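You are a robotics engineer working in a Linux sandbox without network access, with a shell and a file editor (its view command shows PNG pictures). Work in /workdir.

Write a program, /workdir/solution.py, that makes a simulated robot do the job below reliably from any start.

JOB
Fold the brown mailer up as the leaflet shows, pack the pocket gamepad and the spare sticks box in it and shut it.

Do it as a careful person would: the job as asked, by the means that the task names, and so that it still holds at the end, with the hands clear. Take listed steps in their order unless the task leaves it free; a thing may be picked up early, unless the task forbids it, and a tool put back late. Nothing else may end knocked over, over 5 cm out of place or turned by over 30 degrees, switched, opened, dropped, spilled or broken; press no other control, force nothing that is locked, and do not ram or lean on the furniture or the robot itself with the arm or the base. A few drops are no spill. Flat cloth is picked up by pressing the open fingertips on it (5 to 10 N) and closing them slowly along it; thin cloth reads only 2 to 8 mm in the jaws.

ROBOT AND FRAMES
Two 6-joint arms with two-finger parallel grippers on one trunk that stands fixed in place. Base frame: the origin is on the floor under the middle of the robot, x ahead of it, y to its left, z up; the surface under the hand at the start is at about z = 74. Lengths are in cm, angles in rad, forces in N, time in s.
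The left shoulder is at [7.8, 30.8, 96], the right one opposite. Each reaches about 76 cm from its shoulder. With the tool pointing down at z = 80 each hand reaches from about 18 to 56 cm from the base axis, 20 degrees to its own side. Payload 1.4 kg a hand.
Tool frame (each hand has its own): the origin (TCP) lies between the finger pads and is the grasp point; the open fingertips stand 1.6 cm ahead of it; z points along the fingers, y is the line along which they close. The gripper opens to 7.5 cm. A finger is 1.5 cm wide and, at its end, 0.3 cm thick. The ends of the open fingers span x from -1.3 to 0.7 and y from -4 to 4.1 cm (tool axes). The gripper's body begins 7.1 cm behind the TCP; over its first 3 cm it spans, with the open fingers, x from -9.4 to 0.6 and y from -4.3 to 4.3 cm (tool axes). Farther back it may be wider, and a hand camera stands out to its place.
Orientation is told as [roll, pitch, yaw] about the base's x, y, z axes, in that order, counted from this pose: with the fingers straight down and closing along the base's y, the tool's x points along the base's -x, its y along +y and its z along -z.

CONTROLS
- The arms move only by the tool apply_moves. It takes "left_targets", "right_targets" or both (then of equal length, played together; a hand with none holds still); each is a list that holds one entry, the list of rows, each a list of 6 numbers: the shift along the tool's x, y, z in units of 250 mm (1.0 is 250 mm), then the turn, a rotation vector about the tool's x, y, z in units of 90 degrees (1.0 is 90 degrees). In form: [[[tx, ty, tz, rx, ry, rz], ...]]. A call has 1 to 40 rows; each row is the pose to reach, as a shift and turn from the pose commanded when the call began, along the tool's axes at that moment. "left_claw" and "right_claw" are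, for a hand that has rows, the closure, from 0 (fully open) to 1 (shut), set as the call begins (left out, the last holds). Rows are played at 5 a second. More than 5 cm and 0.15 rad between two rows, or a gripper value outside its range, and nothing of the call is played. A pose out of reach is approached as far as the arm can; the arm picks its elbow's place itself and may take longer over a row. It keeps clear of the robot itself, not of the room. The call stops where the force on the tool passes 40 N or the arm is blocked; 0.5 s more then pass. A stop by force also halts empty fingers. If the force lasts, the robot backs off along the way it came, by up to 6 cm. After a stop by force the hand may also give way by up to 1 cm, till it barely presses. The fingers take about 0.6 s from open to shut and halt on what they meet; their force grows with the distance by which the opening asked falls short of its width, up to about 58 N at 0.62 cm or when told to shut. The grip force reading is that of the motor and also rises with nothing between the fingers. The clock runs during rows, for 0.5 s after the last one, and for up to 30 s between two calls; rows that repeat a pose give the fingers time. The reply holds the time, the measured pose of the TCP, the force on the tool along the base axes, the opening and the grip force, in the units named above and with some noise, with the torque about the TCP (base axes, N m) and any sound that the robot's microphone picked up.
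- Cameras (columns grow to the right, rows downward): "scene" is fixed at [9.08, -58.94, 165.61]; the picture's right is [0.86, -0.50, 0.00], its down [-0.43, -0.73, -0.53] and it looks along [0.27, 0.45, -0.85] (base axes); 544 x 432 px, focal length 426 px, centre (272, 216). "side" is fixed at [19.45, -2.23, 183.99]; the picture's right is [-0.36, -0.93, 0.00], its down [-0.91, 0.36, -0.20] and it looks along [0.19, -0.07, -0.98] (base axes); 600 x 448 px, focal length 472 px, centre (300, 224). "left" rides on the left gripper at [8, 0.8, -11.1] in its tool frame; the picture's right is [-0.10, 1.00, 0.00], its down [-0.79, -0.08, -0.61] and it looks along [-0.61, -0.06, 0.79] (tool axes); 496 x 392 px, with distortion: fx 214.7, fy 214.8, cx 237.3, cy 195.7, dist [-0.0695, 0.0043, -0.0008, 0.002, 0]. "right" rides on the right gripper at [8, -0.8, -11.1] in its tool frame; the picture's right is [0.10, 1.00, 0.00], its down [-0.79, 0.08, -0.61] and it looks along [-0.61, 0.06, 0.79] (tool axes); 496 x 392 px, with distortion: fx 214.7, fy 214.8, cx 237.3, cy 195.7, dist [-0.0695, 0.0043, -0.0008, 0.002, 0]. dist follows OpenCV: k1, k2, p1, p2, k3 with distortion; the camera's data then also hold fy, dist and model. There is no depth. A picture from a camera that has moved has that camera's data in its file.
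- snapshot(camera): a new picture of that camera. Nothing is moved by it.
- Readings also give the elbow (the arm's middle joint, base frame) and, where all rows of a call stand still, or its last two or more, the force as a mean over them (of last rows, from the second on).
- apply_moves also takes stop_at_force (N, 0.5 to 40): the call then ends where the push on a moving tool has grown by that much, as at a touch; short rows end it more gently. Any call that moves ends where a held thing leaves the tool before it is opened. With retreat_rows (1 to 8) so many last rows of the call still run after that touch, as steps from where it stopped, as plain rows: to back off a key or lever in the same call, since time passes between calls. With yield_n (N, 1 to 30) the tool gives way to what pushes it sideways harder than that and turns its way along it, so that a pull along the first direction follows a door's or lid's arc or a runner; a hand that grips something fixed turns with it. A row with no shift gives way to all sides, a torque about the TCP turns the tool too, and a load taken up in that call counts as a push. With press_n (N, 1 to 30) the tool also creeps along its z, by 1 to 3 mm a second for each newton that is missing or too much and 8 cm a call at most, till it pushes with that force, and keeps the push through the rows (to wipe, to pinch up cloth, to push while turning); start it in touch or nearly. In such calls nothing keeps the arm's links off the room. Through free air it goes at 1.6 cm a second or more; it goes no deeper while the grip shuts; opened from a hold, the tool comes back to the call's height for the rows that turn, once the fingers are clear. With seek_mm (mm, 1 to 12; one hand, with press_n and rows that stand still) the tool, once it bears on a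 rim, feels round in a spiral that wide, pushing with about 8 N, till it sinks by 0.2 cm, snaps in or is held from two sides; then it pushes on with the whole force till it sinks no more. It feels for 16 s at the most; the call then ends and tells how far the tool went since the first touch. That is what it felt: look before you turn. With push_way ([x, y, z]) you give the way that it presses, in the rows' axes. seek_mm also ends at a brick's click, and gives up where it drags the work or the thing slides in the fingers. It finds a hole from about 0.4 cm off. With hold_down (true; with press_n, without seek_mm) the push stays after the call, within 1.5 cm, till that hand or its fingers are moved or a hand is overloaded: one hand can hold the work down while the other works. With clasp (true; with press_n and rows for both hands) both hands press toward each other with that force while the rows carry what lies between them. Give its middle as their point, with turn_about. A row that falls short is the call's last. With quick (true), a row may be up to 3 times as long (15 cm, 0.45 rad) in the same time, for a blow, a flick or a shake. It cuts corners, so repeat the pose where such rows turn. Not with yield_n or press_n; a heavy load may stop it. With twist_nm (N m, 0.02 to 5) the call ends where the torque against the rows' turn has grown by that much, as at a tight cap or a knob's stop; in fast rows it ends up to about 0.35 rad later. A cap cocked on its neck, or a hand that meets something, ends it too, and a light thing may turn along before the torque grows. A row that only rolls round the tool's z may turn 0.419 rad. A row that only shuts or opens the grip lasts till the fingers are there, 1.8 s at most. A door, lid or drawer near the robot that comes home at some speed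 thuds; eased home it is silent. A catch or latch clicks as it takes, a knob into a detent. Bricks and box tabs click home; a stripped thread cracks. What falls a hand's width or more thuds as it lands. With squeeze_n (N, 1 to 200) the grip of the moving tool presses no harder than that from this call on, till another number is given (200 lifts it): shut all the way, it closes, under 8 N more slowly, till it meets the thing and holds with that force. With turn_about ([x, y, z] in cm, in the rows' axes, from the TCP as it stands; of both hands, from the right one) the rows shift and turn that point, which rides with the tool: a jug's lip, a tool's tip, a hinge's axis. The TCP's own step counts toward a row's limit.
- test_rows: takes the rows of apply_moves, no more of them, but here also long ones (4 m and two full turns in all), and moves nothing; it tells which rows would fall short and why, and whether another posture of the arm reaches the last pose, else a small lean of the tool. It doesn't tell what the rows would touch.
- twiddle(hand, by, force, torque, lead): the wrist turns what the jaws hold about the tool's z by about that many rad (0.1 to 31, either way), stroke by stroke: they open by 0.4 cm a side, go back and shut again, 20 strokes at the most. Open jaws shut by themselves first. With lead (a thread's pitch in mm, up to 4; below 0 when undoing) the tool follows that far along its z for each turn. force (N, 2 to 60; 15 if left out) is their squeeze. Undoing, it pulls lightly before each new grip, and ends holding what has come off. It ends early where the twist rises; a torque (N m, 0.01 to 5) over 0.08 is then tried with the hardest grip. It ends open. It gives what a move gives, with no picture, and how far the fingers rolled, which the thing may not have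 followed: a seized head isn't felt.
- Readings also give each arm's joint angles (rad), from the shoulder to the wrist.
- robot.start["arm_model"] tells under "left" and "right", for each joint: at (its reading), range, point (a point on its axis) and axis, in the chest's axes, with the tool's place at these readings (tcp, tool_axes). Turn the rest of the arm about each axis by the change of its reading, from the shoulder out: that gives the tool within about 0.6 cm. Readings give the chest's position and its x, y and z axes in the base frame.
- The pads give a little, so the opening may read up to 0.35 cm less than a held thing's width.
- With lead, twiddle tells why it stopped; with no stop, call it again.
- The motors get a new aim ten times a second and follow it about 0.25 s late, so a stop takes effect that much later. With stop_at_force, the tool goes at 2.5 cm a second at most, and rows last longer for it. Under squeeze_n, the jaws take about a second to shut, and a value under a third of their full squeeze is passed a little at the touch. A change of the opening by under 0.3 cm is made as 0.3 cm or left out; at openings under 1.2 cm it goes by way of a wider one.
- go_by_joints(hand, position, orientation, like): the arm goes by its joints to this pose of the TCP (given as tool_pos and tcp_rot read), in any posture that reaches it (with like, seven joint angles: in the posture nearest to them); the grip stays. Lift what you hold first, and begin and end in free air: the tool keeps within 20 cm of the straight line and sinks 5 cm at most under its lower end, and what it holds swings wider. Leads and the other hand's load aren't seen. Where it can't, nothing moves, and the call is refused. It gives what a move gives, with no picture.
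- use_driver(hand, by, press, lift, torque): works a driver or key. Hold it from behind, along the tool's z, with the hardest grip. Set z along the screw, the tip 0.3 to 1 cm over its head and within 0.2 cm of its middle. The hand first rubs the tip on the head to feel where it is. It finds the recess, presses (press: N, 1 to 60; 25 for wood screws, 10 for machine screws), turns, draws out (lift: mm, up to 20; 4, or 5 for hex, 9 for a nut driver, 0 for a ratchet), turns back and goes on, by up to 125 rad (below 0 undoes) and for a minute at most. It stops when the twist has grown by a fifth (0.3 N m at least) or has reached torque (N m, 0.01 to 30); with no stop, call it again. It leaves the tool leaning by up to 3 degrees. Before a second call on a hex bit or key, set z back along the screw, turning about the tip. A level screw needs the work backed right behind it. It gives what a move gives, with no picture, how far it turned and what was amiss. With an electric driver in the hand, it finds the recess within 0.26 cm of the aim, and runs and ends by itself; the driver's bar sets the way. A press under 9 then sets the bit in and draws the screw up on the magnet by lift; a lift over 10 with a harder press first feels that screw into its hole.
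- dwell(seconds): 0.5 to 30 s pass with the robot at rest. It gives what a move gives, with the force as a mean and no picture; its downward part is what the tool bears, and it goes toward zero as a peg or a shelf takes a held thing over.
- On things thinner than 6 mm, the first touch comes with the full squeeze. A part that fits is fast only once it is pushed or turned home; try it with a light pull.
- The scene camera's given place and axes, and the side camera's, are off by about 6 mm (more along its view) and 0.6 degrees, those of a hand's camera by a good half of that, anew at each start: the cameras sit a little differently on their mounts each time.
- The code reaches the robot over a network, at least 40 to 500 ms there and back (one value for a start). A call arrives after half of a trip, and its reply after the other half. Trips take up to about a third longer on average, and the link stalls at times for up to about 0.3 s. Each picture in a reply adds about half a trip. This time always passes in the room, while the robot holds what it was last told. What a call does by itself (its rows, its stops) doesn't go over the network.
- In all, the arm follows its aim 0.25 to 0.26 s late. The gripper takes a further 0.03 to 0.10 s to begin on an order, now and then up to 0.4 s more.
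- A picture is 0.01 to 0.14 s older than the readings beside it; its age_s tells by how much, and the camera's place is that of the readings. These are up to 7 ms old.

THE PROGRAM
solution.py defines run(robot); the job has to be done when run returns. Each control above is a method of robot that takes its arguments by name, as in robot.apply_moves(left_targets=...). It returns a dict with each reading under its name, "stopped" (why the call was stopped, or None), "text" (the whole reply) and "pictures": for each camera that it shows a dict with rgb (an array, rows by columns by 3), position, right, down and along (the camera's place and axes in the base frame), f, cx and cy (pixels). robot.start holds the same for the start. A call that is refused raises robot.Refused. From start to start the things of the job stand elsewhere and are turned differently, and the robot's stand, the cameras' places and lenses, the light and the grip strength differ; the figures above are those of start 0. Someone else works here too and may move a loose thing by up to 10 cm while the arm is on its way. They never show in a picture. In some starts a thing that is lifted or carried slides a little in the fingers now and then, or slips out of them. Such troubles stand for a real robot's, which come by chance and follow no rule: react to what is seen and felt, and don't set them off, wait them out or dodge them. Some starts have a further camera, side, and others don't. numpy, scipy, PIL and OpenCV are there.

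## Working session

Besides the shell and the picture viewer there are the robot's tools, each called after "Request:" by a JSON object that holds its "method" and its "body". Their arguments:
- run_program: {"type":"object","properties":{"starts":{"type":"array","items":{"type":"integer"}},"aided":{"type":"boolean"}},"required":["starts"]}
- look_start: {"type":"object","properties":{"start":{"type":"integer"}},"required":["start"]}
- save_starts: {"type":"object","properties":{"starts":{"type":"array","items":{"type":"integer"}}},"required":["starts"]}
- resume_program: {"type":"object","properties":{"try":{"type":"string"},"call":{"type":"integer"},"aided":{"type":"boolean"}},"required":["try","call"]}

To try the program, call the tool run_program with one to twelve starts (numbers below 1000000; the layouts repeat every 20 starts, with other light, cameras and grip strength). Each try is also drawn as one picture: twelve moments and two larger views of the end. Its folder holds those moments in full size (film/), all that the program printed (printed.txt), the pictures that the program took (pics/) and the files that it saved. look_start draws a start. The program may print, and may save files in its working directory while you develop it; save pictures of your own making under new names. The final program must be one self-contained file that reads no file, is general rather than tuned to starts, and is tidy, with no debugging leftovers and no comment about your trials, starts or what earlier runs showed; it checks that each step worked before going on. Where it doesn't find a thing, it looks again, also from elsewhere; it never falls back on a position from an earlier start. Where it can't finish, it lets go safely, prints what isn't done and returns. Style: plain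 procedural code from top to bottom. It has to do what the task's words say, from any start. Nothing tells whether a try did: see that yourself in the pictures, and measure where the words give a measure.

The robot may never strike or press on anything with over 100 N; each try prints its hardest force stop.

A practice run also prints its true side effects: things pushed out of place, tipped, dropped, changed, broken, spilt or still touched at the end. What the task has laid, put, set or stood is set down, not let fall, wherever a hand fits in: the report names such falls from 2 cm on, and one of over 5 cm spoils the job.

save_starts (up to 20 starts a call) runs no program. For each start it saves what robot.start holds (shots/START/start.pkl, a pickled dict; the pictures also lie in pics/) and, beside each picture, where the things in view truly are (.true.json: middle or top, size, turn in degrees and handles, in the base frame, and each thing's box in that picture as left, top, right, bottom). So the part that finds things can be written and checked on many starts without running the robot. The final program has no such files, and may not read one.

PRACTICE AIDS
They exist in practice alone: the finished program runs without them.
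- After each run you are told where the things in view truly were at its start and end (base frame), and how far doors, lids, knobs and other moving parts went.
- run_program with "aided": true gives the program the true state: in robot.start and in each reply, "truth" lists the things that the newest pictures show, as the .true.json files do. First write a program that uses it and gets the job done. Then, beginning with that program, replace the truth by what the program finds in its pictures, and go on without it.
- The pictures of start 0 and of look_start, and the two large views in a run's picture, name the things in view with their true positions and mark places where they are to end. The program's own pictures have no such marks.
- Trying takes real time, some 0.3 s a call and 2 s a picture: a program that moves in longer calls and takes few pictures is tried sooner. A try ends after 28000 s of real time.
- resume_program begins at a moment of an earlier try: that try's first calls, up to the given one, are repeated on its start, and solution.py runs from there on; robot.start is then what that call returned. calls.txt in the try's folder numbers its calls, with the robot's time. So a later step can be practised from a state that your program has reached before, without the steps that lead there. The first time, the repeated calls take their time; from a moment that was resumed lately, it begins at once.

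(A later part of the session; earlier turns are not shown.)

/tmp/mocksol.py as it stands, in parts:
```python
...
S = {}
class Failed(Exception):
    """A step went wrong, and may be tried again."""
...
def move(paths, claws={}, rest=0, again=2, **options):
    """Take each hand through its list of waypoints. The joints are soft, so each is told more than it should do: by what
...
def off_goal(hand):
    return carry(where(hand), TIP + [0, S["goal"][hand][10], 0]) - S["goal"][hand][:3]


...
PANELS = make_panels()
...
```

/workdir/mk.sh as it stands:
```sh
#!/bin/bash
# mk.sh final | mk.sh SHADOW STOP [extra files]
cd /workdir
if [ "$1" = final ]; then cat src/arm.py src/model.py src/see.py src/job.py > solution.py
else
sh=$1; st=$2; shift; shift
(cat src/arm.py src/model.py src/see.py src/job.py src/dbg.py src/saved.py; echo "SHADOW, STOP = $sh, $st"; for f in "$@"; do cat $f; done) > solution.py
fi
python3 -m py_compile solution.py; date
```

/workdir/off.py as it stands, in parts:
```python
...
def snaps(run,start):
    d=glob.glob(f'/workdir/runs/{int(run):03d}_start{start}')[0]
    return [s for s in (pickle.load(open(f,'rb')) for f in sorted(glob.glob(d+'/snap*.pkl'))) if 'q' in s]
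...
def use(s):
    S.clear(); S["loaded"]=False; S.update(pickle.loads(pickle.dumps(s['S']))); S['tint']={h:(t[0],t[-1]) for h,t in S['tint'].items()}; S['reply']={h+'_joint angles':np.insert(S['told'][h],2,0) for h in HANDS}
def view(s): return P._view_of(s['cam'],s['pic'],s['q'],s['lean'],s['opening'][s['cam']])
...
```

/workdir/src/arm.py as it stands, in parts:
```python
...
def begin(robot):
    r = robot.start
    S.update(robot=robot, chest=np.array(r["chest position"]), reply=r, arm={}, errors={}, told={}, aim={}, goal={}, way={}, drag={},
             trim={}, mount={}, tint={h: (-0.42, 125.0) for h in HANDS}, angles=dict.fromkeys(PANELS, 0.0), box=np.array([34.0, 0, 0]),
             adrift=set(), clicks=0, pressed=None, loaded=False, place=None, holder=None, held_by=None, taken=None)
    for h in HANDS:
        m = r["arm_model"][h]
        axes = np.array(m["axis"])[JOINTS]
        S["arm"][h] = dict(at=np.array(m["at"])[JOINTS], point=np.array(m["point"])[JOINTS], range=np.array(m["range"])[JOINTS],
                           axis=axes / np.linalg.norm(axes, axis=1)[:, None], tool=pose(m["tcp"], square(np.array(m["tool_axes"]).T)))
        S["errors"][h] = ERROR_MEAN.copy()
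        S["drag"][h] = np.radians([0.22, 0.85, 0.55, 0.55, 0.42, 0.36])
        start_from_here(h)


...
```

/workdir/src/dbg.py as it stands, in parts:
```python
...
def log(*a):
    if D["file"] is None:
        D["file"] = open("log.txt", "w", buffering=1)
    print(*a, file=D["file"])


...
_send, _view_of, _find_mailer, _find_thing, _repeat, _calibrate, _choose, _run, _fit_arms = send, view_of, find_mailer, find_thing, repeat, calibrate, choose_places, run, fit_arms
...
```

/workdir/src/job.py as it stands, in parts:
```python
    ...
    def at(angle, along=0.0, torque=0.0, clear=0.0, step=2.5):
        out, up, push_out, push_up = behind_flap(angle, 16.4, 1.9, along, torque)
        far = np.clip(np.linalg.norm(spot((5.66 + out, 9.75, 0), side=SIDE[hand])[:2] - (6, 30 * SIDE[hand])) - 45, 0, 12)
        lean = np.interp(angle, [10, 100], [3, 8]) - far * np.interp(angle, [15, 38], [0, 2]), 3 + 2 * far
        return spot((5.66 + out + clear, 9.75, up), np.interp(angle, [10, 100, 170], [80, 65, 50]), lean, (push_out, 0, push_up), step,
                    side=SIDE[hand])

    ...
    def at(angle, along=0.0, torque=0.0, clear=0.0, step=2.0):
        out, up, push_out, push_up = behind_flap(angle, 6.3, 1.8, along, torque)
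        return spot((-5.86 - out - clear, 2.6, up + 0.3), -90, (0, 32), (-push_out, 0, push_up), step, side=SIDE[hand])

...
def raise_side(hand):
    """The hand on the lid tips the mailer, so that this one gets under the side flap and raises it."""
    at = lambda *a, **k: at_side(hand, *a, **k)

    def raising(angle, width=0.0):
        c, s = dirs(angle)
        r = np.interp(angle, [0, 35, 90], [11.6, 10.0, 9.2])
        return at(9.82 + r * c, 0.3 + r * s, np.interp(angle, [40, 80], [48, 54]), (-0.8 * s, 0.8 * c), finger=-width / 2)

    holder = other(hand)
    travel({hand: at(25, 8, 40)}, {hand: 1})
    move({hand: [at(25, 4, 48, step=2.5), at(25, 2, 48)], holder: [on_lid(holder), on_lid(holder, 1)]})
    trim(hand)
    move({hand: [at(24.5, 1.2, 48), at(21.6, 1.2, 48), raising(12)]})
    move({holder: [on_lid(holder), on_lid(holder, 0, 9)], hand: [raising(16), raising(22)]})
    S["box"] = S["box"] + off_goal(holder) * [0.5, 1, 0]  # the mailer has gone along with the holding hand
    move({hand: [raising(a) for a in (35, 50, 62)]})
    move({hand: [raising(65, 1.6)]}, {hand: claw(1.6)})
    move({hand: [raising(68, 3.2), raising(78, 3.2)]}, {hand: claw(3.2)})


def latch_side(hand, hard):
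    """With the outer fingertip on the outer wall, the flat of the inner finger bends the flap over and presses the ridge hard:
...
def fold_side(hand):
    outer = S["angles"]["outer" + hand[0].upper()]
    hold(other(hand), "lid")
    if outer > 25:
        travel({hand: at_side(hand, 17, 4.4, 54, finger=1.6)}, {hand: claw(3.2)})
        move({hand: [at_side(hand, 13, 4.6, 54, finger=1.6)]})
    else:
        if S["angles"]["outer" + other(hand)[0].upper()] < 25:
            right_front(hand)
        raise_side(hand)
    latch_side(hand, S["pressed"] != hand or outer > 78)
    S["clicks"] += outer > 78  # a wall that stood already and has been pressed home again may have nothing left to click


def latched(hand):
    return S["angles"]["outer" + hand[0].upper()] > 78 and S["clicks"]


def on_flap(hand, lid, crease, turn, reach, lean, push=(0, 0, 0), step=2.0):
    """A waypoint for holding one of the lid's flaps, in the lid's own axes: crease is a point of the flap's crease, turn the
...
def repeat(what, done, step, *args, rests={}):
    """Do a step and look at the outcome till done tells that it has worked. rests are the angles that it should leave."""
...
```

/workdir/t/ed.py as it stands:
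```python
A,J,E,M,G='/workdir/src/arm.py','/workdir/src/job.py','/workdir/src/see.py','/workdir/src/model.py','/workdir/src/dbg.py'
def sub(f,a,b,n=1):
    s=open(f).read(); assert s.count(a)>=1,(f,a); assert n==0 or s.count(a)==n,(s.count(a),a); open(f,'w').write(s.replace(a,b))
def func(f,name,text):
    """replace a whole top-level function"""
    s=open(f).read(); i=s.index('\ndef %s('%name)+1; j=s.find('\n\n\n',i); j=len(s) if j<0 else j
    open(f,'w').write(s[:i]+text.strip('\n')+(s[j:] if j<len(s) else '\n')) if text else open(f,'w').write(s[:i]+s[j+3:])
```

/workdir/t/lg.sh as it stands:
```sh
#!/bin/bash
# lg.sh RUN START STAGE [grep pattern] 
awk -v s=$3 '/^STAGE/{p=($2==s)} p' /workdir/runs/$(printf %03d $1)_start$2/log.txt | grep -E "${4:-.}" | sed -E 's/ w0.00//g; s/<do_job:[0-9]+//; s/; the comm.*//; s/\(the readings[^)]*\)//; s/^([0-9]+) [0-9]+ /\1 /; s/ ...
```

View /workdir/runs/077_start24/film.png

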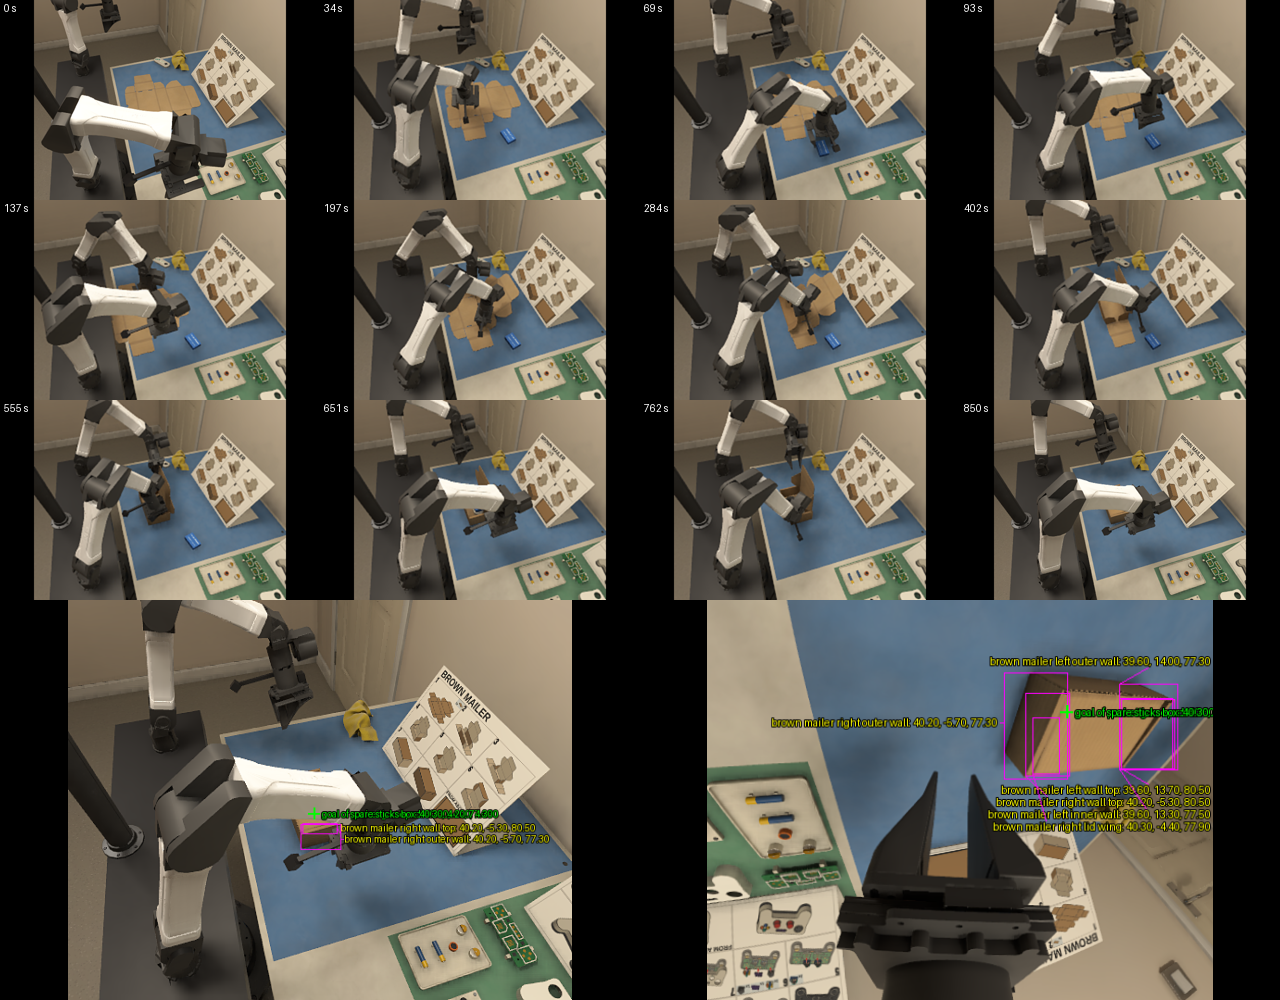

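```bash
cd /workdir; for s in 21 23 24 26 28 30 31 32 33 34 38 39; do echo == $s; W=175 t/lg.sh 77 $s 7 "crack:9(7[5-9]|8)|press_on:73[0-9]<crack|LOOK|stopped" | grep -E "front=|stopped|LOOK" | sed -E 's/BOX\([^)]*\) err\([^)]*\)//; s/ (front|back)[LR]=[-0-9]+//g; s/ box \(.*\) err \([^)]*\)//'; done 2>&1 | cut -c1-150
```

```text
== 21
185 crack:975 front=41 | r(-5.4,-6.0,.1) off(.4,-1.0,-.1) F(-3,2,19) w5.70 
186 let_go:743<crack:977 front=16 | r(-5.5,-5.6,.2) off(0,.1,-.1) F(5,3,-1) w6.08 
 LOOK [39, 40] share 0.99 back=37/37 front=16/16
198 crack:975 front=59 | r(-5.5,-5.4,.0) off(.0,-.4,-.2) F(-4,4,17) w5.66 
199 let_go:743<crack:977 front=26 | r(-5.8,-5.1,.3) off(-.3,.3,.1) F(4,4,-1) w6.05 
 LOOK [41, 42] share 0.99 back=37/36 front=26/26
== 23
130 crack:975  front=38 | r(-5.2,-5.2,.4) off(-.1,-.2,.2) F(-3,4,21) w6.16 
131 let_go:743<crack:977 front=16 | r(-5.0,-5.2,.3) off(.2,-.1,.0) F(1,0,1) w6.46 
 LOOK [30, 31] share 0.98 back=42/40 front=15/16
143 crack:975 front=55 | r(-5.6,-5.3,.4) off(-.2,-.3,.2) F(-9,0,20) w5.87 
144 let_go:743<crack:977 front=25 | r(-5.3,-5.2,.4) off(.2,.1,.2) F(3,1,-1) w6.26 
 LOOK [32, 33] share 0.98 back=41/40 front=26/25
== 24
141 crack:975 front=42 | l(-5.0,5.5,.3) off(.2,.6,.1) F(-8,-1,21) w6.53 
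142 let_go:743<crack:977 front=17 | l(-5.0,5.4,.4) off(.0,-.1,.2) F(5,-4,1) w6.92 
 LOOK [34, 35] share 0.99 back=40/38 front=18/17
154 crack:975  front=58 | l(-5.0,5.6,.2) off(.2,.6,0) F(-6,-2,20) w5.56 
155 let_go:743<crack:977 front=27 | l(-5.5,5.4,.2) off(-.4,0,-.0) F(1,0,-1) w5.97 
 LOOK [36, 37] share 0.99 back=39/38 front=28/27
== 26
116 crack:970 | r(-8.5,-5.7,.2) off(.0,.0,.0) F(0,1,0) w6.89 stopped in row 2 (right hand): the force on the tool passed its limit at 40 N 
 LOOK [28, 29] share 0.99 back=41/40 front=1/0
131 crack:975  front=39 | r(-5.3,-5.4,.4) off(-.1,-.4,.2) F(-8,0,21) w6.24 
132 let_go:743<crack:977 front=14 | r(-5.3,-5.5,.4) off(.0,-.2,.2) F(5,2,-1) w6.63 
 LOOK [30, 31] share 0.99 back=41/40 front=14/14
144 crack:975 front=56 | r(-5.6,-5.2,.5) off(-.2,-.2,.3) F(-2,3,21) w5.98 
145 let_go:743<crack:977 front=24 | r(-5.5,-5.0,.4) off(.1,.1,.2) F(4,2,2) w6.37 
 LOOK [32, 33] share 0.99 back=41/40 front=24/24
== 28
138 crack:975 front=11 | r(-4.0,-5.4,-.5) off(1.1,-.4,-.7) F(-4,2,15) w3.55 
 LOOK [33, 34] share 0.98 back=40/38 front=13/11
150 crack:975 front=53 | r(-5.2,-5.4,.3) off(0,-.4,.1) F(-4,4,20) w6.20 
151 let_go:743<crack:977 front=22 | r(-5.1,-5.0,.4) off(.0,.3,.2) F(5,2,0) w6.47 
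 LOOK [35, 36] share 0.99 back=40/38 front=22/22
== 30
153 crack:975  front=38 | l(-5.4,5.6,.5) off(.2,.6,.2) F(-4,-2,21) w5.93 
154 let_go:743<crack:977 front=14 | l(-5.2,5.3,.2) off(.2,-.2,0) F(-1,0,1) w6.32 
 LOOK [35, 36] share 0.99 back=39/38 front=13/14
165 crack:975  front=22 | l(-8.5,5.6,2.8) off(.0,.0,.0) F(0,-1,0) w6.08 stopped in row 20 (left hand): the force on the tool passed its limi
 LOOK [37, 38] share 0.99 back=39/39 front=21/22
== 31
145 crack:975  front=40 | r(-5.2,-5.4,.3) off(.0,-.4,.1) F(-3,3,21) w6.21 
146 let_go:743<crack:977 front=16 | r(-5.0,-5.3,.3) off(.2,.0,.0) F(5,2,-2) w6.60 
 LOOK [33, 34] share 0.99 back=39/39 front=17/16
157 crack:975 front=58 | r(-5.3,-5.3,.4) off(-.1,-.3,.2) F(-6,2,20) w5.88 
158 let_go:743<crack:977 front=26 | r(-5.1,-5.2,.3) off(.2,.0,.1) F(2,1,0) w6.27 
 LOOK [35, 36] share 0.99 back=39/38 front=27/26
== 32
147 crack:975 front=41 | r(-5.2,-5.1,.4) off(-.2,-.1,.2) F(-7,2,20) w6.47 
148 let_go:743<crack:977 front=16 | r(-5.0,-4.8,.5) off(.1,.3,.2) F(5,3,0) w6.78 
 LOOK [35, 36] share 0.99 back=40/39 front=17/16
159 crack:975 front=22 | r(-8.6,-5.3,2.4) off(.0,.0,.0) F(2,3,-1) w5.29 stopped in row 21 (right hand): the force on the tool passed its limit at 40 N
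 LOOK [37, 38] share 0.98 back=40/38 front=22/22
== 33
129 crack:975  front=37 | r(-5.3,-5.4,.4) off(.0,-.4,.2) F(-10,1,20) w6.07 
130 let_go:743<crack:977 front=14 | r(-5.2,-5.3,.3) off(.1,0,.1) F(2,3,-1) w6.47 
 LOOK [30, 31] share 0.99 back=40/40 front=11/14
142 crack:975  front=51 | r(-5.1,-5.1,.3) off(.1,-.1,.1) F(-4,2,20) w5.71 
143 let_go:743<crack:977 front=23 | r(-4.7,-4.8,.3) off(.4,.3,.0) F(4,2,-2) w5.94 
 LOOK [32, 33] share 0.99 back=40/40 front=21/23
== 34
127 crack:975 front=38 | r(-5.6,-5.2,.3) off(-.2,-.2,.1) F(-2,4,21) w5.92 
128 let_go:743<crack:977 front=14 | r(-5.4,-5.1,.2) off(.2,.1,0) F(4,2,0) w6.24 
 LOOK [31, 32] share 0.99 back=40/39 front=13/14
140 crack:975 front=56 | r(-5.5,-5.2,.3) off(-.2,-.2,.0) F(-6,3,21) w5.92 
141 let_go:743<crack:977 front=24 | r(-5.5,-4.8,.3) off(0,.3,.1) F(4,2,-1) w6.32 
 LOOK [33, 34] share 0.99 back=40/39 front=23/24
== 38
151 crack:975 front=38 | r(-5.4,-5.2,.4) off(.2,-.2,.1) F(-5,2,22) w6.24 
152 let_go:743<crack:977 front=14 | r(-5.2,-4.9,.3) off(.3,.2,.1) F(5,3,-2) w6.63 
 LOOK [35, 36] share 0.99 back=40/39 front=16/14
164 crack:975 front=58 | r(-4.4,-5.2,.3) off(.6,-.2,.1) F(-1,6,22) w6.40 
165 let_go:743<crack:977 front=25 | r(-3.6,-4.6,.6) off(.9,.5,.3) F(4,2,-2) w6.79 
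 LOOK [37, 38] share 0.99 back=39/39 front=27/25
== 39
137 crack:975 front=41 | l(-5.7,5.6,.2) off(-.2,.6,0) F(-3,-4,20) w5.95 
138 let_go:743<crack:977 front=16 | l(-5.7,5.5,.3) off(-.1,0,.1) F(2,-2,0) w6.26 
 LOOK [33, 34] share 0.99 back=42/40 front=14/16
150 crack:975 front=58 | l(-5.7,5.7,.3) off(-.1,.7,.1) F(-4,-3,21) w5.67 
151 let_go:743<crack:977 front=26 | l(-5.8,5.4,.3) off(0,-.1,.1) F(1,-1,2) w6.04 
 LOOK [35, 36] share 0.98 back=41/40 front=24/26
```

```bash
cd /workdir; W=200 t/lg.sh 77 31 13 | head -32 | tail -24; echo; W=200 t/lg.sh 77 21 4 | head -50
```

```text
273 travel:719<take_hold:1068 | l(5.0,16.1,16.9) off(-.3,.1,-.3) F(-6,1,0) w7.50 
274 take_hold:1069<hold:1089 | l(5.4,7.8,11.3) off(-.1,.0,-.2) F(1,0,1) w7.50 
275 take_hold:1071<hold:1089 | l(5.4,7.6,11.6) off(-.1,-.2,.1) F(-3,1,0) w2.04 
276 take_hold:1072<hold:1089 BOX(38.4,-6.6,.0,.0) err(.3,-.2,-.1) | l(5.4,7.6,11.6) off(-.1,-.2,.1) F(-1,0,0) w0.21 
277 take_hold:1075<hold:1089 | l(5.5,7.6,11.6) off(.0,-.2,.1) F(2,-1,9) w0.21 
278 travel:719<look:785 | r(-1.9,-22.0,14.8) off(.0,.0,-.2) F(3,-2,0) w7.47 
 LOOK [50] share 0.99 box (38.6,-6.7,.2) err (.17,-.14,.22) lid=2/2
281 hold:1091<fold_side:1193 BOX(38.5,-6.2,1.0,2.0) err(.1,-.5,-.8) lid=1 | l(5.7,8.6,11.8) off(.2,.3,-.4) F(3,-1,-2) w0.21 
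282 hold:1093<fold_side:1193 BOX(38.0,-4.4,1.0,.0) err(.2,-.6,-1.0) | l(5.5,8.2,11.6) off(.0,.4,.1) F(-2,1,9) w0.21 
283 travel:719<look:785 | r(-2.1,-23.0,15.0) off(-.1,0,.0) F(5,-1,0) w7.47 
 LOOK [51] share 0.99 box (38.1,-4.6,.9) err (.14,-.16,-.07) lid=-0/2
286 travel:719<raise_side:1150 | r(-3.5,-25.0,7.8) off(-.2,.0,-.2) F(-2,3,2) 
287 raise_side:1151<fold_side:1200 BOX(38.2,-2.8,2.0,1.0) err(-.1,-1.8,-1.1) | r(-3.7,-25.0,1.9) off(-.4,0,-.1) F(-1,0,1) l(5.6,9.0,13.0) off(.1,.2,0) F(1,-1,0) w0.24 
288 raise_side:1153<fold_side:1200 | r(-3.3,-20.3,3.0) off(0,.3,.4) F(3,-2,-2) 
289 raise_side:1154<fold_side:1200 BOX(38.2,-4.4,1.0,.0) err(-.1,-.2,-.1) lid=3 | l(5.8,7.2,13.0) off(.3,-.6,1.5) F(-1,2,15) w0.21 r(-3.1,-19.5,4.6) off(.2,.1,.3) F(3,-2,-1) 
290 raise_side:1156<fold_side:1200 | r(-3.2,-14.1,9.1) off(.1,.2,.3) F(4,-2,-2) 
291 raise_side:1157<fold_side:1200 | r(-3.4,-13.5,9.3) off(-.1,.3,.3) F(0,0,1) w1.59 
292 raise_side:1158<fold_side:1200 | r(-3.3,-11.6,9.7) off(0,.2,.2) F(1,0,-1) w3.21 
293 latch_side:1169<fold_side:1201 wingR=-1 | r(-3.7,-9.4,4.5) off(-.4,.6,-.5) F(0,-1,2) w3.21 
294 latch_side:1170<fold_side:1201 frontR=77 | r(-3.9,-10.1,3.0) off(-.6,-.1,-1.3) F(-2,1,4) w3.21 
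295 latch_side:1172<fold_side:1201 front=91 frontR=69 | r(-3.6,-9.8,2.8) off(-.3,.2,-.5) F(3,1,22) w3.39 
296 latch_side:1174<fold_side:1201 front=90 frontR=67 | r(-3.7,-10.0,2.0) off(-.4,-.1,-1.3) F(2,1,5) w3.24 
297 latch_side:1175<fold_side:1201 frontR=83 | r(-3.3,-9.5,2.5) off(0,.5,-.3) F(-3,-3,1) w3.21 
298 latch_side:1176<fold_side:1201 | r(-3.2,-10.1,2.7) off(.1,-.1,-.1) F(3,2,-2) w2.01 

STAGE 4 lift the back wall call 93
 TRY 1
94 travel:719<crack:961 | r(5.8,-11.2,7.1) off(.1,.1,-.1) F(-4,-2,0) w7.42 
95 press_on:724<crack:962 | r(5.5,-11.2,1.1) off(-.2,.1,.0) F(-1,0,2) w7.42 
96 press_on:727<crack:962 | r(5.2,-11.5,-.2) off(-.5,-.2,-.4) F(-2,2,28) w7.39 
97 crack:969 | r(5.2,-11.7,-.1) off(-.5,-.4,-.4) F(4,3,21) w7.42 
98 crack:970 | r(5.1,-11.5,-.2) off(-.5,-.2,-.4) F(7,4,19) w7.20 
99 crack:975 BOX(24.0,-4.6,-2.0,.0) err(3.9,1.1,0) back=26 backR=21 | r(-.1,-12.6,-.5) off(-4.0,-1.1,-.7) F(0,4,37) w6.56 
100 let_go:743<crack:977 back=5 backR=5 lid=-2 | r(.8,-12.7,.5) off(.1,-.4,.2) F(0,0,3) w6.94 
101 let_go:744<crack:977 BOX(24.1,-4.5,-2.0,3.0) err(3.8,1.0,0) | r(1.3,-12.5,.8) off(.6,-.2,.5) F(-1,-2,-1) w7.49 
102 let_go:745<crack:977 | r(-1.6,-12.0,4.7) off(.5,.3,.3) F(2,0,-2) w7.49 
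103 travel:719<look:785 | l(4.2,23.2,15.0) off(-.1,.0,.0) F(2,-1,-1) r(5.0,-21.8,14.8) off(.0,.0,-.2) F(-3,0,-1) w7.49 
 LOOK [25, 26] share 0.99 box (24.0,-4.6,-2.4) err (-.05,-.09,-.39) back=4/5 floor=0/-99
 TRY 2
 NESTED bring the mailer within reach (24.0,-4.6,-2.4)
107 travel:719<slide:926 | l(1.1,12.5,7.1) off(.1,0,-.2) F(-2,4,0) r(.8,-12.7,7.1) off(-.2,-.2,-.2) F(1,0,2) 
108 press_on:724<slide:927 | l(.9,12.6,.9) off(-.1,.1,-.3) F(0,1,2) r(.8,-12.6,1.2) off(-.2,-.1,.0) F(1,-1,2) 
109 press_on:727<slide:927 BOX(24.0,-4.5,-2.0,.0) err(.0,-.1,-.4) | l(.9,12.3,.3) off(-.1,-.2,.0) F(2,-1,9) r(.7,-12.7,.3) off(-.3,-.2,0) F(-2,0,11) 
110 slide:933<bring_to:1335 BOX(26.1,-3.9,-2.0,.0) err(-2.1,-.7,-.4) | l(3.3,13.5,.3) off(-.6,-.2,.0) F(-4,-1,8) r(3.3,-12.1,.3) off(-1.7,-.8,0) F(-7,-2,9) 
111 slide:933<bring_to:1335 BOX(26.7,-3.6,-1.0,.0) err(-.2,-.2,-.9) | l(1.4,12.9,.3) off(-.1,.1,.0) F(-4,0,6) r(1.5,-12.7,.3) off(-.8,-.5,.0) F(-5,-1,8) 
112 slide:941<bring_to:1335 | l(.9,12.4,.4) off(0,-.2,.1) F(3,-1,8) r(.4,-12.9,.4) off(-.4,.0,.1) F(4,3,3) 
113 lift_off:736<slide:942 BOX(26.7,-3.6,-1.0,5.0) err(.5,.1,-.1) | l(1.3,12.4,5.7) off(.3,.0,.4) F(-2,1,-1) r(.7,-12.7,5.6) off(.2,.1,.3) F(0,1,-2) 
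114 travel:719<look:785 | l(5.3,23.1,15.0) off(-.1,.0,0) F(2,-1,0) r(5.1,-22.0,15.0) off(-.1,-.1,.0) F(3,0,1) 
 LOOK [27, 28] share 1.00 box (26.7,-3.6,-1.1) err (.00,-.03,-.13) back=6/6 floor=0/-99
118 travel:719<crack:961 | r(5.7,-11.2,7.0) off(.1,.1,-.2) F(-3,-3,0) w7.49 
119 press_on:724<crack:962 | r(5.4,-11.4,1.0) off(-.3,-.1,-.1) F(0,0,2) w7.49 
120 press_on:727<crack:962 BOX(26.7,-3.7,-1.0,.0) err(.0,.1,-.1) | r(5.4,-11.3,-.2) off(-.3,.0,-.4) F(-1,1,26) w7.46 
121 crack:970 | r(5.5,-11.2,-.3) off(-.2,.1,-.5) F(3,2,24) w7.26 
122 crack:975 BOX(24.0,-4.4,-2.0,1.0) err(2.7,.8,.9) back=22 backR=7 | r(1.2,-11.7,-.2) off(-2.8,-.4,-.4) F(7,2,25) w6.27 right hand out of reach, approached as far as the arm can: row 16 (row 16: the
124 let_go:743<withdraw:1302 BOX(24.0,-4.3,-1.0,3.0) err(2.7,.7,-.1) back=5 | r(2.4,-11.6,.4) off(.7,.1,.2) F(2,2,0) w6.59 
125 let_go:744<withdraw:1302 BOX(24.0,-4.3,-1.0,.0) err(2.7,.7,-.1) | r(2.8,-11.4,.5) off(1.0,.2,.3) F(0,-1,0) w7.46 
126 let_go:745<withdraw:1302 BOX(24.1,-4.3,-1.0,6.0) err(2.6,.7,-.1) back=6 | r(-1.1,-11.3,6.3) off(1.0,.4,.2) F(2,0,-2) w7.49 
127 travel:719<withdraw:1303 | r(6.6,-21.9,14.5) off(.8,0,-.5) F(-2,1,-1) w7.49 
129 travel:719<look:785 | l(5.8,23.2,15.0) off(0,.1,.0) F(0,0,1) r(5.6,-22.0,14.8) off(-.1,-.1,-.2) F(2,0,-0) w7.49 
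 LOOK [29, 30] share 0.99 box (24.1,-4.4,-1.1) err (-.02,-.08,-.13) back=6/6 floor=0/-99
```

```bash
cd /workdir; grep -lE "(put_in|set_down|take|park).*left the tool" runs/*/log.txt | head; echo; grep -hE "pack the|move the" runs/*/printed.txt | cut -c1-140 | sed -E 's/\[.*\]//' | sort | uniq -c | sort -rn | head -20; echo; python3 - <<'E'
import glob,re
import numpy as np
for d in sorted(glob.glob('/workdir/runs/07[47]_start*')):
    L=open(d+'/log.txt').read().split('\n'); last={}; out=[]; lb=None
    for l in L:
        for m in re.finditer(r'(GAM|STI)\(([^)]*)\)',l):
            p=np.array([float(x) for x in m[2].split(',')])
            if m[1] in last and p[2]<75.3 and last[m[1]][2]<75.3 and np.linalg.norm(p[:2]-last[m[1]][:2])>1.5: out.append((m[1],l.split()[2][:22],(p-last[m[1]]).round(1).tolist()))
            last[m[1]]=p
    print(d[-11:],out)
E
```

```text
runs/068_start17/log.txt

      6 pack the sticks box: the right hand can't reach ; trying again
      6 pack the gamepad: the gamepad has gone; trying again
      5 The job isn't done: there is no room to move the gamepad out of the way
      1 move the gamepad out of the way: stopped in row 1 (left hand): the held thing left the tool; the commanded pose is now the measured one; try
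      1 The job isn't done: couldn't pack the sticks box
      1 The job isn't done: couldn't pack the gamepad

074_start20 []
074_start22 []
074_start25 []
074_start27 []
074_start29 [('STI', 'take:834<put_in:895', [5.7, 1.1, 0.0, -11.0, 0.0]), ('STI', 'take:834<put_in:895', [2.8, 0.5, 0.0, -6.0, 0.0])]
074_start35 [('GAM', 'shut_lid:1266<do_job:1', [-1.7, 0.2, -0.1, 1.0, 0.0])]
074_start36 []
074_start37 []
077_start21 []
077_start23 []
077_start24 [('STI', 'take:837<park:892', [-5.1, -5.1, 0.0, -14.0, 0.0])]
077_start26 []
077_start28 []
077_start30 []
077_start31 []
077_start32 [('STI', 'take:837<put_in:898', [2.0, -5.6, 0.0, -4.0, 0.0])]
077_start33 []
077_start34 []
077_start38 []
077_start39 []
```

```bash
cd /workdir; grep -n -B8 -A16 "left the tool" runs/068_start17/log.txt | cut -c1-190 | head -50; for d in runs/07[47]_start*; do echo -n "${d: -7}: "; grep -E "take:8(49|52)|set_down:8(56|59)" $d/log.txt | sed -E 's/.*(GAM|STI)\(([^)]*)\).*w([0-9.]+).*/\1 \2 w\3/' | awk -F'[ ,]' '{printf "%s z%s tilt%s %s; ", $1,$4,$6,$7}'; echo; done | cut -c1-200
```

```text
10-55 57 travel:703<take:809 BOX(28.5,13.4,1.0,0.0) err(0.1,-0.0,-0.1) GAM(48.2,31.8,74.8,142.0,0.0) STI(47.9,-12.1,75.0,-92.0,0.0)  | r(3.7,-28.4,15.1) off(-0.3,0.0,0.1) F(-2,-0,-1) w7.49 
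11-56 60 take:812<park:869   | l(20.0,18.0,7.7) off(0.1,-0.0,0.2) F(-8,0,-0) w7.49 
12-57 61 take:814<park:869   | l(20.1,17.9,4.7) off(0.2,-0.1,0.2) F(0,-1,2) w7.49 
13-  THING gamepad [18] near=True floor=0.0 -> (48.2,31.8,141.9) true (48.2,31.8,74.8,142.0,0.0)
14-60 64 take:822<park:869   | l(19.8,18.2,0.5) off(-0.1,0.1,0.1) F(-0,-1,1) w7.49 
15-61 68 take:825<park:869   | l(19.7,18.3,0.2) off(-0.2,0.2,-0.2) F(2,-0,3) w4.97 
16-62 69 take:829<park:869  GAM(48.0,31.7,75.9,142.0,1.0)  | l(19.5,18.3,1.3) off(-0.5,0.2,-0.6) F(0,-0,-2) w4.97 
17-63 70 set_down:836<park:870  GAM(49.9,33.9,74.9,136.0,1.0)  | l(21.3,20.5,2.2) off(0.1,0.1,0.2) F(-8,-1,1) w5.04 
18:64 72 set_down:838<park:870   | l(21.2,20.4,1.7) off(0.0,0.0,0.0) F(4,0,-0) w2.10 stopped in row 1 (left hand): the held thing left the tool; the commanded pose is now the measured one
19-65 73 let_go:728<withdraw:1266   | l(20.9,20.5,1.6) off(-0.3,0.0,-0.1) F(-0,-1,-1) w3.60 
20-66 74 let_go:729<withdraw:1266   | l(21.0,20.4,8.4) off(-0.1,-0.0,-0.3) F(-1,0,-3) w3.60 
21-67 78 travel:703<withdraw:1267   | l(3.5,16.6,14.9) off(-0.2,-0.0,-0.1) F(1,-0,1) w3.60 
22-70 81 travel:703<look:768   | l(3.5,16.6,14.8) off(-0.2,0.1,-0.2) F(1,2,-0) w3.60 r(3.9,-28.5,15.1) off(-0.1,-0.0,0.1) F(-2,-0,-1) w7.49 
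23-  LOOK [19, 20] share 1.00 box (28.6,13.4,0.9) err (0.12,0.03,-0.13) 
24-  THING gamepad [19, 20] near=False floor=0.0 -> None true (50.1,34.2,74.8,134.0,0.0)
25-74 84 travel:703<locate:781   | l(14.7,20.1,14.6) off(0.0,-0.3,-0.4) F(-5,-1,-2) w3.60 r(14.7,-31.1,15.0) off(-0.2,-0.4,-0.0) F(-6,-1,-1) w7.49 
26-  THING gamepad [21, 22] near=False floor=0.0 -> (50.1,34.1,133.8) true (50.1,34.2,74.8,134.0,0.0)
27-  THING sticks box [21, 22] near=False floor=0.0 -> (48.2,-12.3,87.4) true (47.9,-12.1,75.0,-92.0,0.0)
28-STAGE 2 move the sticks box out of the way call 77
29-  THING gamepad [21, 22] near=False floor=0.0 -> (50.1,34.1,133.8) true (50.1,34.2,74.8,134.0,0.0)
30-  THING sticks box [21, 22] near=False floor=0.0 -> (48.2,-12.3,87.4) true (47.9,-12.1,75.0,-92.0,0.0)
31-  TRY 1
32-  THING gamepad [21, 22] near=False floor=0.0 -> (50.1,34.1,133.8) true (50.1,34.2,74.8,134.0,0.0)
33-  THING sticks box [21, 22] near=False floor=0.0 -> (48.2,-12.3,87.4) true (47.9,-12.1,75.0,-92.0,0.0)
34-  THING sticks box [21, 22] near=False floor=0.0 -> (48.2,-12.3,87.4) true (47.9,-12.1,75.0,-92.0,0.0)
start20: GAM z76.1 tilt1.0 w4.97; GAM z76.1 tilt0.0 w4.97; GAM z75.9 tilt0.0 w4.99; GAM z77.4 tilt12.0 w4.99; STI z76.3 tilt1.0 w4.42; STI z78.9 tilt13.0 w4.42; 
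start22: GAM z76.3 tilt0.0 w4.98; GAM z76.6 tilt0.0 w4.98; STI z76.8 tilt1.0 w4.45; STI z76.9 tilt1.0 w4.45; GAM z76.3 tilt0.0 w4.98; GAM z77.3 tilt13.0 w4.98; STI z76.9 tilt0.0 w4.41; STI z79.4 tilt1
start25: GAM z76.3 tilt0.0 w4.98; GAM z77.5 tilt13.0 w4.98; STI z76.7 tilt0.0 w4.41; STI z79.4 tilt13.0 w4.41; 
start27: GAM z76.5 tilt0.0 w4.98; GAM z76.6 tilt0.0 w4.98; STI z76.7 tilt0.0 w4.42; STI z76.7 tilt1.0 w4.42; GAM z76.4 tilt0.0 w4.97; GAM z77.3 tilt13.0 w4.97; STI z76.7 tilt0.0 w4.41; STI z79.4 tilt1
start29: GAM z75.7 tilt1.0 w4.97; GAM z77.4 tilt13.0 w4.97; STI z77.8 tilt1.0 w4.48; STI z79.0 tilt14.0 w4.48; 
start35: GAM z76.6 tilt0.0 w4.98; GAM z76.5 tilt0.0 w4.98; STI z76.6 tilt0.0 w4.43; STI z76.7 tilt0.0 w4.43; GAM z76.2 tilt0.0 w4.98; GAM z77.4 tilt13.0 w4.98; STI z76.4 tilt0.0 w4.43; STI z79.4 tilt1
start36: GAM z75.9 tilt0.0 w5.02; GAM z77.3 tilt10.0 w5.02; 
start37: GAM z76.4 tilt0.0 w4.97; GAM z76.4 tilt0.0 w4.97; STI z76.5 tilt0.0 w4.42; STI z76.4 tilt1.0 w4.42; GAM z75.8 tilt1.0 w4.97; GAM z77.5 tilt13.0 w4.97; STI z76.2 tilt1.0 w4.42; STI z79.1 tilt1
start21: GAM z75.9 tilt1.0 w4.96; GAM z76.4 tilt0.0 w4.96; GAM z75.5 tilt1.0 w4.96; GAM z77.3 tilt13.0 w4.96; STI z76.3 tilt0.0 w4.42; STI z79.3 tilt13.0 w4.42; 
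start23: GAM z76.1 tilt0.0 w4.99; GAM z77.6 tilt13.0 w4.99; STI z76.4 tilt1.0 w4.42; STI z79.6 tilt13.0 w4.42; 
start24: STI z76.8 tilt0.0 w4.42; STI z76.9 tilt0.0 w4.42; GAM z76.4 tilt1.0 w4.96; GAM z76.9 tilt13.0 w4.96; STI z76.2 tilt1.0 w4.40; STI z79.2 tilt13.0 w4.40; 
start26: GAM z76.2 tilt1.0 w4.99; GAM z77.8 tilt13.0 w4.99; STI z76.4 tilt0.0 w4.42; STI z79.2 tilt13.0 w4.42; 
start28: GAM z76.2 tilt0.0 w4.95; GAM z76.6 tilt1.0 w4.95; GAM z76.0 tilt0.0 w4.99; GAM z77.5 tilt13.0 w4.99; STI z76.8 tilt1.0 w4.49; STI z79.3 tilt14.0 w4.49; 
start30: STI z76.5 tilt1.0 w4.41; STI z76.7 tilt0.0 w4.41; GAM z76.1 tilt1.0 w4.95; GAM z77.1 tilt13.0 w4.95; STI z76.3 tilt0.0 w4.41; STI z79.5 tilt13.0 w4.41; 
start31: GAM z76.4 tilt0.0 w4.98; GAM z76.4 tilt0.0 w4.98; GAM z76.3 tilt0.0 w4.98; GAM z77.4 tilt12.0 w4.98; STI z76.7 tilt0.0 w4.41; STI z79.3 tilt13.0 w4.41; 
start32: GAM z76.3 tilt0.0 w4.98; GAM z76.4 tilt0.0 w4.98; GAM z76.1 tilt0.0 w4.98; GAM z77.5 tilt12.0 w4.98; STI z76.3 tilt0.0 w4.42; STI z79.1 tilt12.0 w4.42; 
start33: GAM z76.2 tilt1.0 w4.98; GAM z77.3 tilt13.0 w4.98; STI z76.1 tilt1.0 w4.42; STI z79.6 tilt13.0 w4.42; 
start34: STI z76.4 tilt0.0 w4.40; STI z76.4 tilt1.0 w4.40; GAM z76.3 tilt0.0 w4.96; GAM z77.4 tilt13.0 w4.96; STI z76.6 tilt0.0 w4.40; STI z79.5 tilt13.0 w4.40; 
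start38: GAM z76.2 tilt0.0 w4.95; GAM z76.4 tilt1.0 w4.95; GAM z76.0 tilt0.0 w4.95; GAM z76.8 tilt12.0 w4.95; STI z76.4 tilt0.0 w4.41; STI z79.1 tilt13.0 w4.41; 
start39: STI z76.1 tilt1.0 w4.40; STI z76.4 tilt1.0 w4.40; GAM z75.8 tilt1.0 w4.99; GAM z77.2 tilt12.0 w4.99; STI z76.3 tilt0.0 w4.43; STI z79.4 tilt13.0 w4.43; 
```

```bash
cd /workdir; grep -h "heard" runs/07[0-7]_*/log.txt | sed -E 's/^[0-9]+ [0-9]+ ([a-z_]+:[0-9]+).*heard: /\1 /' | cut -c1-70 | sort | uniq -c | sort -rn | head -30; sed -n 1165,1190p runs/077_start21/solution.py | cut -c1-110 | cat -n | sed 's/^ *//' | head -26; W=170 t/lg.sh 74 29 12 "heard|TRY|LOOK|innerL"
```

```text
     24 latch_side:1186 click, click 
     14 latch_side:1170 click, click 
     10 latch_side:1158 click, click 
      1 let_go:743 click, click 
      1 latch_side:1161 click, click 
1	    def at(z, lean, push=(0, 0), width=3.2, y=9.97, step=1.0):
2	        return at_side(hand, y, z, lean, push, step, width / 2)
3	
4	    trim(hand, (1, 0, 1))
5	    move({hand: [at(5.7, 54, (-1.5, 0), y=11.5), at(5.0, 54, (-3, -2), step=0.5)]})
6	    move({hand: [at(4.3, 54, (-2, -5), step=0.4)]})
7	    if hard:
8	        move({hand: [at(3.7, 54, (-2, -9), step=0.3), at(3.3, 54, (-2, -20))]}, rest=10)
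9	        S["pressed"] = hand
10	        move({hand: [at(3.3, 40, (-2, -12))]})
11	    move({hand: [at(3.3, 25, (-1, -5)), at(2.9, 12, (-1, -2)), at(2.8, 0, (-1, -1))]})
12	    move({hand: [at(2.8, 0, width=2.0)]}, {hand: claw(2.0)})
13	    S["clicks"] = 0
14	    move({hand: [at(2.8, 0, width=0.9)]}, {hand: 1}, rest=3, squeeze_n=200)
15	    for _ in range(3):  # the jaws may leave out so small a change
16	        move({hand: [at(2.8, 0, width=0.9)]}, {hand: 1}, rest=5, squeeze_n=4)
17	        if S["reply"][hand + "_grip_force"] < 15:
18	            break
19	        move({hand: [at(2.8, 0, width=0.9)]}, {hand: claw(1.5)}, rest=1)
20	    for squeeze, push in ((4, 4), (4, 7), (4, 10), (8, 13)):
21	        if not S["clicks"] and tip_at(hand)[2] > 1.2:
22	            move({hand: [at(2.8, 0, (0, -push), 0.9)]}, {hand: 1}, rest=2, squeeze_n=squeeze)
23	    S["goal"][hand][2] += min(off_goal(hand)[2], 0)
24	    let_go(hand, 7, 3.0)
25	
26	
 TRY 1
245 raise_side:1142<fold_side:1184 BOX(37.1,-4.3,-2.0,7.0) err(-.6,.5,2.0) innerL=3 outerL=6 topL=4 | l(-2.9,21.0,3.0) off(.4,.3,.4) F(0,4,0) 
246 raise_side:1143<fold_side:1184 BOX(36.8,-4.0,-1.0,.0) err(-.3,.2,1.0) back=91 innerL=10 lid=-0 outerL=17 outerR=1 topL=11 | r(5.4,-8.0,11.3) off(-.1,-.2,-.2) F(-1,-3,
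247 raise_side:1145<fold_side:1184 frontL=83 innerL=6 outerL=61 topL=8 | l(-2.4,14.4,9.1) off(.9,.1,.3) F(2,1,-3) 
250 latch_side:1158<fold_side:1185 backL=91 front=80 frontL=91 innerL=11 outerL=90 topL=49 | l(-3.5,10.2,5.1) off(-.2,.2,.1) F(-1,7,4) w3.21 
252 latch_side:1161<fold_side:1185 backL=89 front=82 innerL=48 outerL=88 topL=81 | l(-4.2,10.1,3.2) off(-.9,.2,-.1) F(3,0,21) w3.35 left hand out of reach, approached as 
253 let_go:743<withdraw:1286 frontL=89 innerL=36 outerL=86 topL=77 | l(-3.7,10.3,3.5) off(.4,.2,.2) F(2,0,0) w3.67 
254 let_go:744<withdraw:1286 innerL=30 outerL=84 topL=65 | l(-3.6,10.3,3.7) off(.4,.2,.4) F(1,1,-1) w4.89 
255 let_go:745<withdraw:1286 frontL=80 innerL=22 outerL=48 topL=41 | l(-5.2,16.1,7.3) off(-.6,.3,-.1) F(-1,-1,-3) w4.86 
 LOOK [46, 47] share 0.99 box (37.0,-3.9,-1.1) err (.15,.02,-.11) back=82/80 front=83/82 innerL=54/22 outerL=49/48 topL=3/41
 TRY 2
 LOOK [48] share 0.98 box (37.0,-3.9,-2.0) err (.05,.02,-.04) back=90/89 front=83/82
277 latch_side:1158<fold_side:1185 backL=90 front=80 frontL=92 innerL=25 outerL=90 topL=51 | l(-3.6,9.7,4.8) off(-.3,-.3,-.2) F(2,2,2) w3.21 
278 latch_side:1159<fold_side:1185 innerL=40 topL=70 | l(-3.7,9.8,3.8) off(-.4,-.2,-.5) F(0,1,6) w3.21 
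279 latch_side:1161<fold_side:1185 front=81 frontL=89 innerL=48 outerL=88 topL=80 | l(-4.5,9.5,3.2) off(-1.2,-.4,-.1) F(2,-1,23) w3.35 
280 latch_side:1163<fold_side:1185 innerL=60 | l(-4.0,9.6,2.8) off(-.7,-.3,-.5) F(2,1,8) w3.27 
281 latch_side:1164<fold_side:1185 innerL=68 lid=1 | l(-4.1,8.4,3.0) off(.0,.0,.0) F(1,0,-1) w3.21 stopped in row 4 (left hand): the held thing left the tool
282 latch_side:1164<fold_side:1185 innerL=72 | l(-4.0,10.0,2.7) off(-.7,.1,-.1) F(-3,5,2) w3.21 r(5.7,-7.8,11.5) off(.1,-.1,0) F(1,0,10) w0.22 
283 latch_side:1165<fold_side:1185 innerL=86 | l(-3.8,10.1,2.6) off(-.5,.2,-.2) F(1,-4,-1) w1.94 
284 latch_side:1167<fold_side:1185 BOX(37.1,-3.9,-2.0,.0) err(-.1,.0,0) innerL=112 outerL=90 topL=68 | l(-3.7,10.0,2.7) off(-.4,.0,-.1) F(2,-3,-1) w0.84 
287 latch_side:1170<fold_side:1185 innerL=109 topL=71 | l(-3.8,9.8,2.6) off(-.5,-.2,-.2) F(1,-2,10) w0.92 
288 latch_side:1170<fold_side:1185 front=83 innerL=104 topL=76 | l(-4.1,9.8,2.0) off(-.8,-.1,-.8) F(0,-2,8) w0.95 
289 latch_side:1170<fold_side:1185 innerL=102 topL=79 | l(-4.3,9.7,1.2) off(-1.0,-.2,-1.6) F(2,-3,7) w0.92 
290 let_go:743<latch_side:1172 BOX(36.8,-3.9,-2.0,.0) err(.2,.0,0) innerL=103 topL=76 | l(-4.2,9.9,.6) off(-.1,.2,-.5) F(2,-1,-1) w1.30 
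 LOOK [49] share 0.99 box (36.8,-4.2,-2.2) err (-.00,-.39,-.22) front=90/83 innerL=90/103 lid=0/2 outerL=90/90 topL=90/76
 TRY 3
300 latch_side:1161<fold_side:1185 front=87 innerL=93 topL=86 wingL=-2 | l(-3.4,9.8,3.3) off(-.1,-.2,0) F(4,-3,20) w3.24 heard: click, click 
301 latch_side:1163<fold_side:1185 innerL=89 topL=91 | l(-3.6,10.0,2.6) off(-.3,.0,-.7) F(2,-2,4) w3.16 
304 latch_side:1167<fold_side:1185 innerL=91 topL=89 | l(-3.6,10.2,2.7) off(-.3,.2,-.1) F(0,-2,0) w0.86 
310 let_go:743<latch_side:1172 innerL=93 topL=86 | l(-3.8,10.3,1.4) off(.1,.3,-.4) F(2,-3,-2) w1.35 
 LOOK [50] share 0.98 box (37.3,-4.0,-2.4) err (.60,-.10,-.40) front=76/88 innerL=90/93 lid=0/1 outerL=90/90 topL=90/86
```

```bash
cd /workdir; cat > t/e1.py <<'E'
exec(open('/workdir/t/ed.py').read())
sub(J,'''    S["clicks"] = 0
    move({hand: [at(2.8, 0, width=0.9)]}, {hand: 1}, rest=3, squeeze_n=200)
''','''    move({hand: [at(2.8, 0, width=0.9)]}, {hand: 1}, rest=3, squeeze_n=200)
''')
sub(J,'S["pressed"] = hand','S["creased"] = True')
sub(J,'''    latch_side(hand, S["pressed"] != hand or outer > 78)
    S["clicks"] += outer > 78  # a wall that stood already and has been pressed home again may have nothing left to click
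''','''    latch_side(hand, outer > 78 or not S["creased"])
    S["rechecks"] += outer > 78
''')
func(J,'latched','''
def latched(hand):
    """The side wall stands, and its tabs were heard or it has twice more been pressed home with nothing left to click."""
    return S["angles"]["outer" + hand[0].upper()] > 78 and (S["clicks"] > 0 or S["rechecks"] > 1)
''')
sub(J,'''        S["clicks"] = 0
        repeat("latch''','''        S.update(clicks=0, rechecks=0, creased=False)
        repeat("latch''')
sub(A,'clicks=0, pressed=None, loaded','clicks=0, loaded')
sub(A,'box=np.array([34.0, 0, 0])','box=np.zeros(3)')
sub(J,'''    S["box"] = S["box"] + off_goal(holder) * [0.5, 1, 0]''','''    if off_goal(holder)[2] > 1.0:
        raise Failed("the lid has slid in the fingers")
    S["box"] = S["box"] + off_goal(holder) * [0.5, 1, 0]''')
E
python3 t/e1.py; ./mk.sh 0 99; cat off.py; grep -h "raise_side:115[3-5]" runs/07[47]*/log.txt | grep -oE "[lr]\([56]\.[^)]*\) off\([^)]*\)" | sed -E 's/.*,([-0-9.]+)\)$/\1/' | sort -n | tr '\n' ' '
```

```text
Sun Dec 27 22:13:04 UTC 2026
import sys; sys.path.insert(0,'/workdir')
import pickle,glob,time,numpy as np,cv2
import solution as P
from solution import *
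def snaps(run,start):
    d=glob.glob(f'/workdir/runs/{int(run):03d}_start{start}')[0]
    return [s for s in (pickle.load(open(f,'rb')) for f in sorted(glob.glob(d+'/snap*.pkl'))) if 'q' in s]
def starts(run): return sorted(int(d.split('start')[1]) for d in glob.glob(f'/workdir/runs/{int(run):03d}_start*'))
def use(s):
    S.clear(); S["loaded"]=False; S.update(pickle.loads(pickle.dumps(s['S']))); S['tint']={h:(t[0],t[-1]) for h,t in S['tint'].items()}; S['reply']={h+'_joint angles':np.insert(S['told'][h],2,0) for h in HANDS}
def view(s): return P._view_of(s['cam'],s['pic'],s['q'],s['lean'],s['opening'][s['cam']])
def mont(ims,cols,sc=1,out='/workdir/t/a.png'):
    ims=[cv2.resize(i,None,fx=sc,fy=sc,interpolation=cv2.INTER_AREA if sc<1 else cv2.INTER_CUBIC) for i in ims]
    while len(ims)%cols: ims.append(np.zeros_like(ims[0]))
    cv2.imwrite(out,np.vstack([np.hstack(ims[i:i+cols]) for i in range(0,len(ims),cols)]))
-0.4 -0.4 -0.3 -0.2 -0.2 -0.2 -0.1 -0.1 -0.1 -0.1 -0.1 -0.0 -0.0 0.0 0.0 0.0 0.0 0.1 0.1 0.1 0.2 0.2 0.3 0.5 1.5 
```

```bash
cd /workdir; cat > t/c1.py <<'E'
import sys; sys.path.insert(0,'/workdir')
from off import *
rng=np.random.default_rng(0)
res={}
for st in (23,30,38):
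    ss=snaps(77,st); i=0
    while i<len(ss)-1:
        s=ss[i]
        if not s['who'].startswith('look') : i+=1; continue
        grp=[s]
        if ss[i+1]['t']==s['t']: grp.append(ss[i+1])
        i+=len(grp)
        if len(grp)<2: continue
        use(s); vs=[view(g) for g in grp]; true=s['box'][[0,1,3]]
        a=rng.uniform(0,6.28); S['box']=true+[10*np.cos(a),10*np.sin(a),rng.uniform(-20,20)]
        loose = {"lid"} if S["angles"]["outerL"] > 70 else {"back","front"} & {n for n in PANELS if S["angles"][n]}
        t=time.time(); sh=P._find_mailer(vs,sorted(loose)); e=S['box']-true; t=time.time()-t
        txt='%d %-32s share %.2f err %s %.1fs'%(st,s['what'][:32],sh,e.round(1),t)
        if sh<0.8:
            bent={n for n in PANELS if S["angles"][n]}
            sh=P._find_mailer(vs,sorted(loose|bent)); txt+='  2nd %.2f %s'%(sh,(S['box']-true).round(1))
        if sh<0.85 or abs(e[:2]).max()>0.7: print(txt)
        res[sh>0.8]=res.get(sh>0.8,0)+1
print(res)
E
python3 t/c1.py
```

```text
23 bring the mailer within reach    share 0.71 err [-6.8 -0.9 21.2] 0.1s  2nd 0.71 [-6.8 -1.  21.2]
30 move the sticks box out of the w share 0.60 err [-10.1   1.4 -31.6] 0.1s  2nd 0.60 [-10.1   1.4 -31.6]
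30 pack the sticks box              share 0.84 err [0.2 0.1 0.1] 0.2s
30 fold the lid's left wing         share 0.83 err [0.1 0.3 0.5] 0.1s
38 move the gamepad out of the way  share 0.82 err [-7.1 -1.2 18.2] 0.1s
38 bring the mailer within reach    share 0.76 err [-7.5 -1.3 23.4] 0.1s  2nd 0.76 [-7.5 -1.3 23.4]
{True: 51, False: 3}
```

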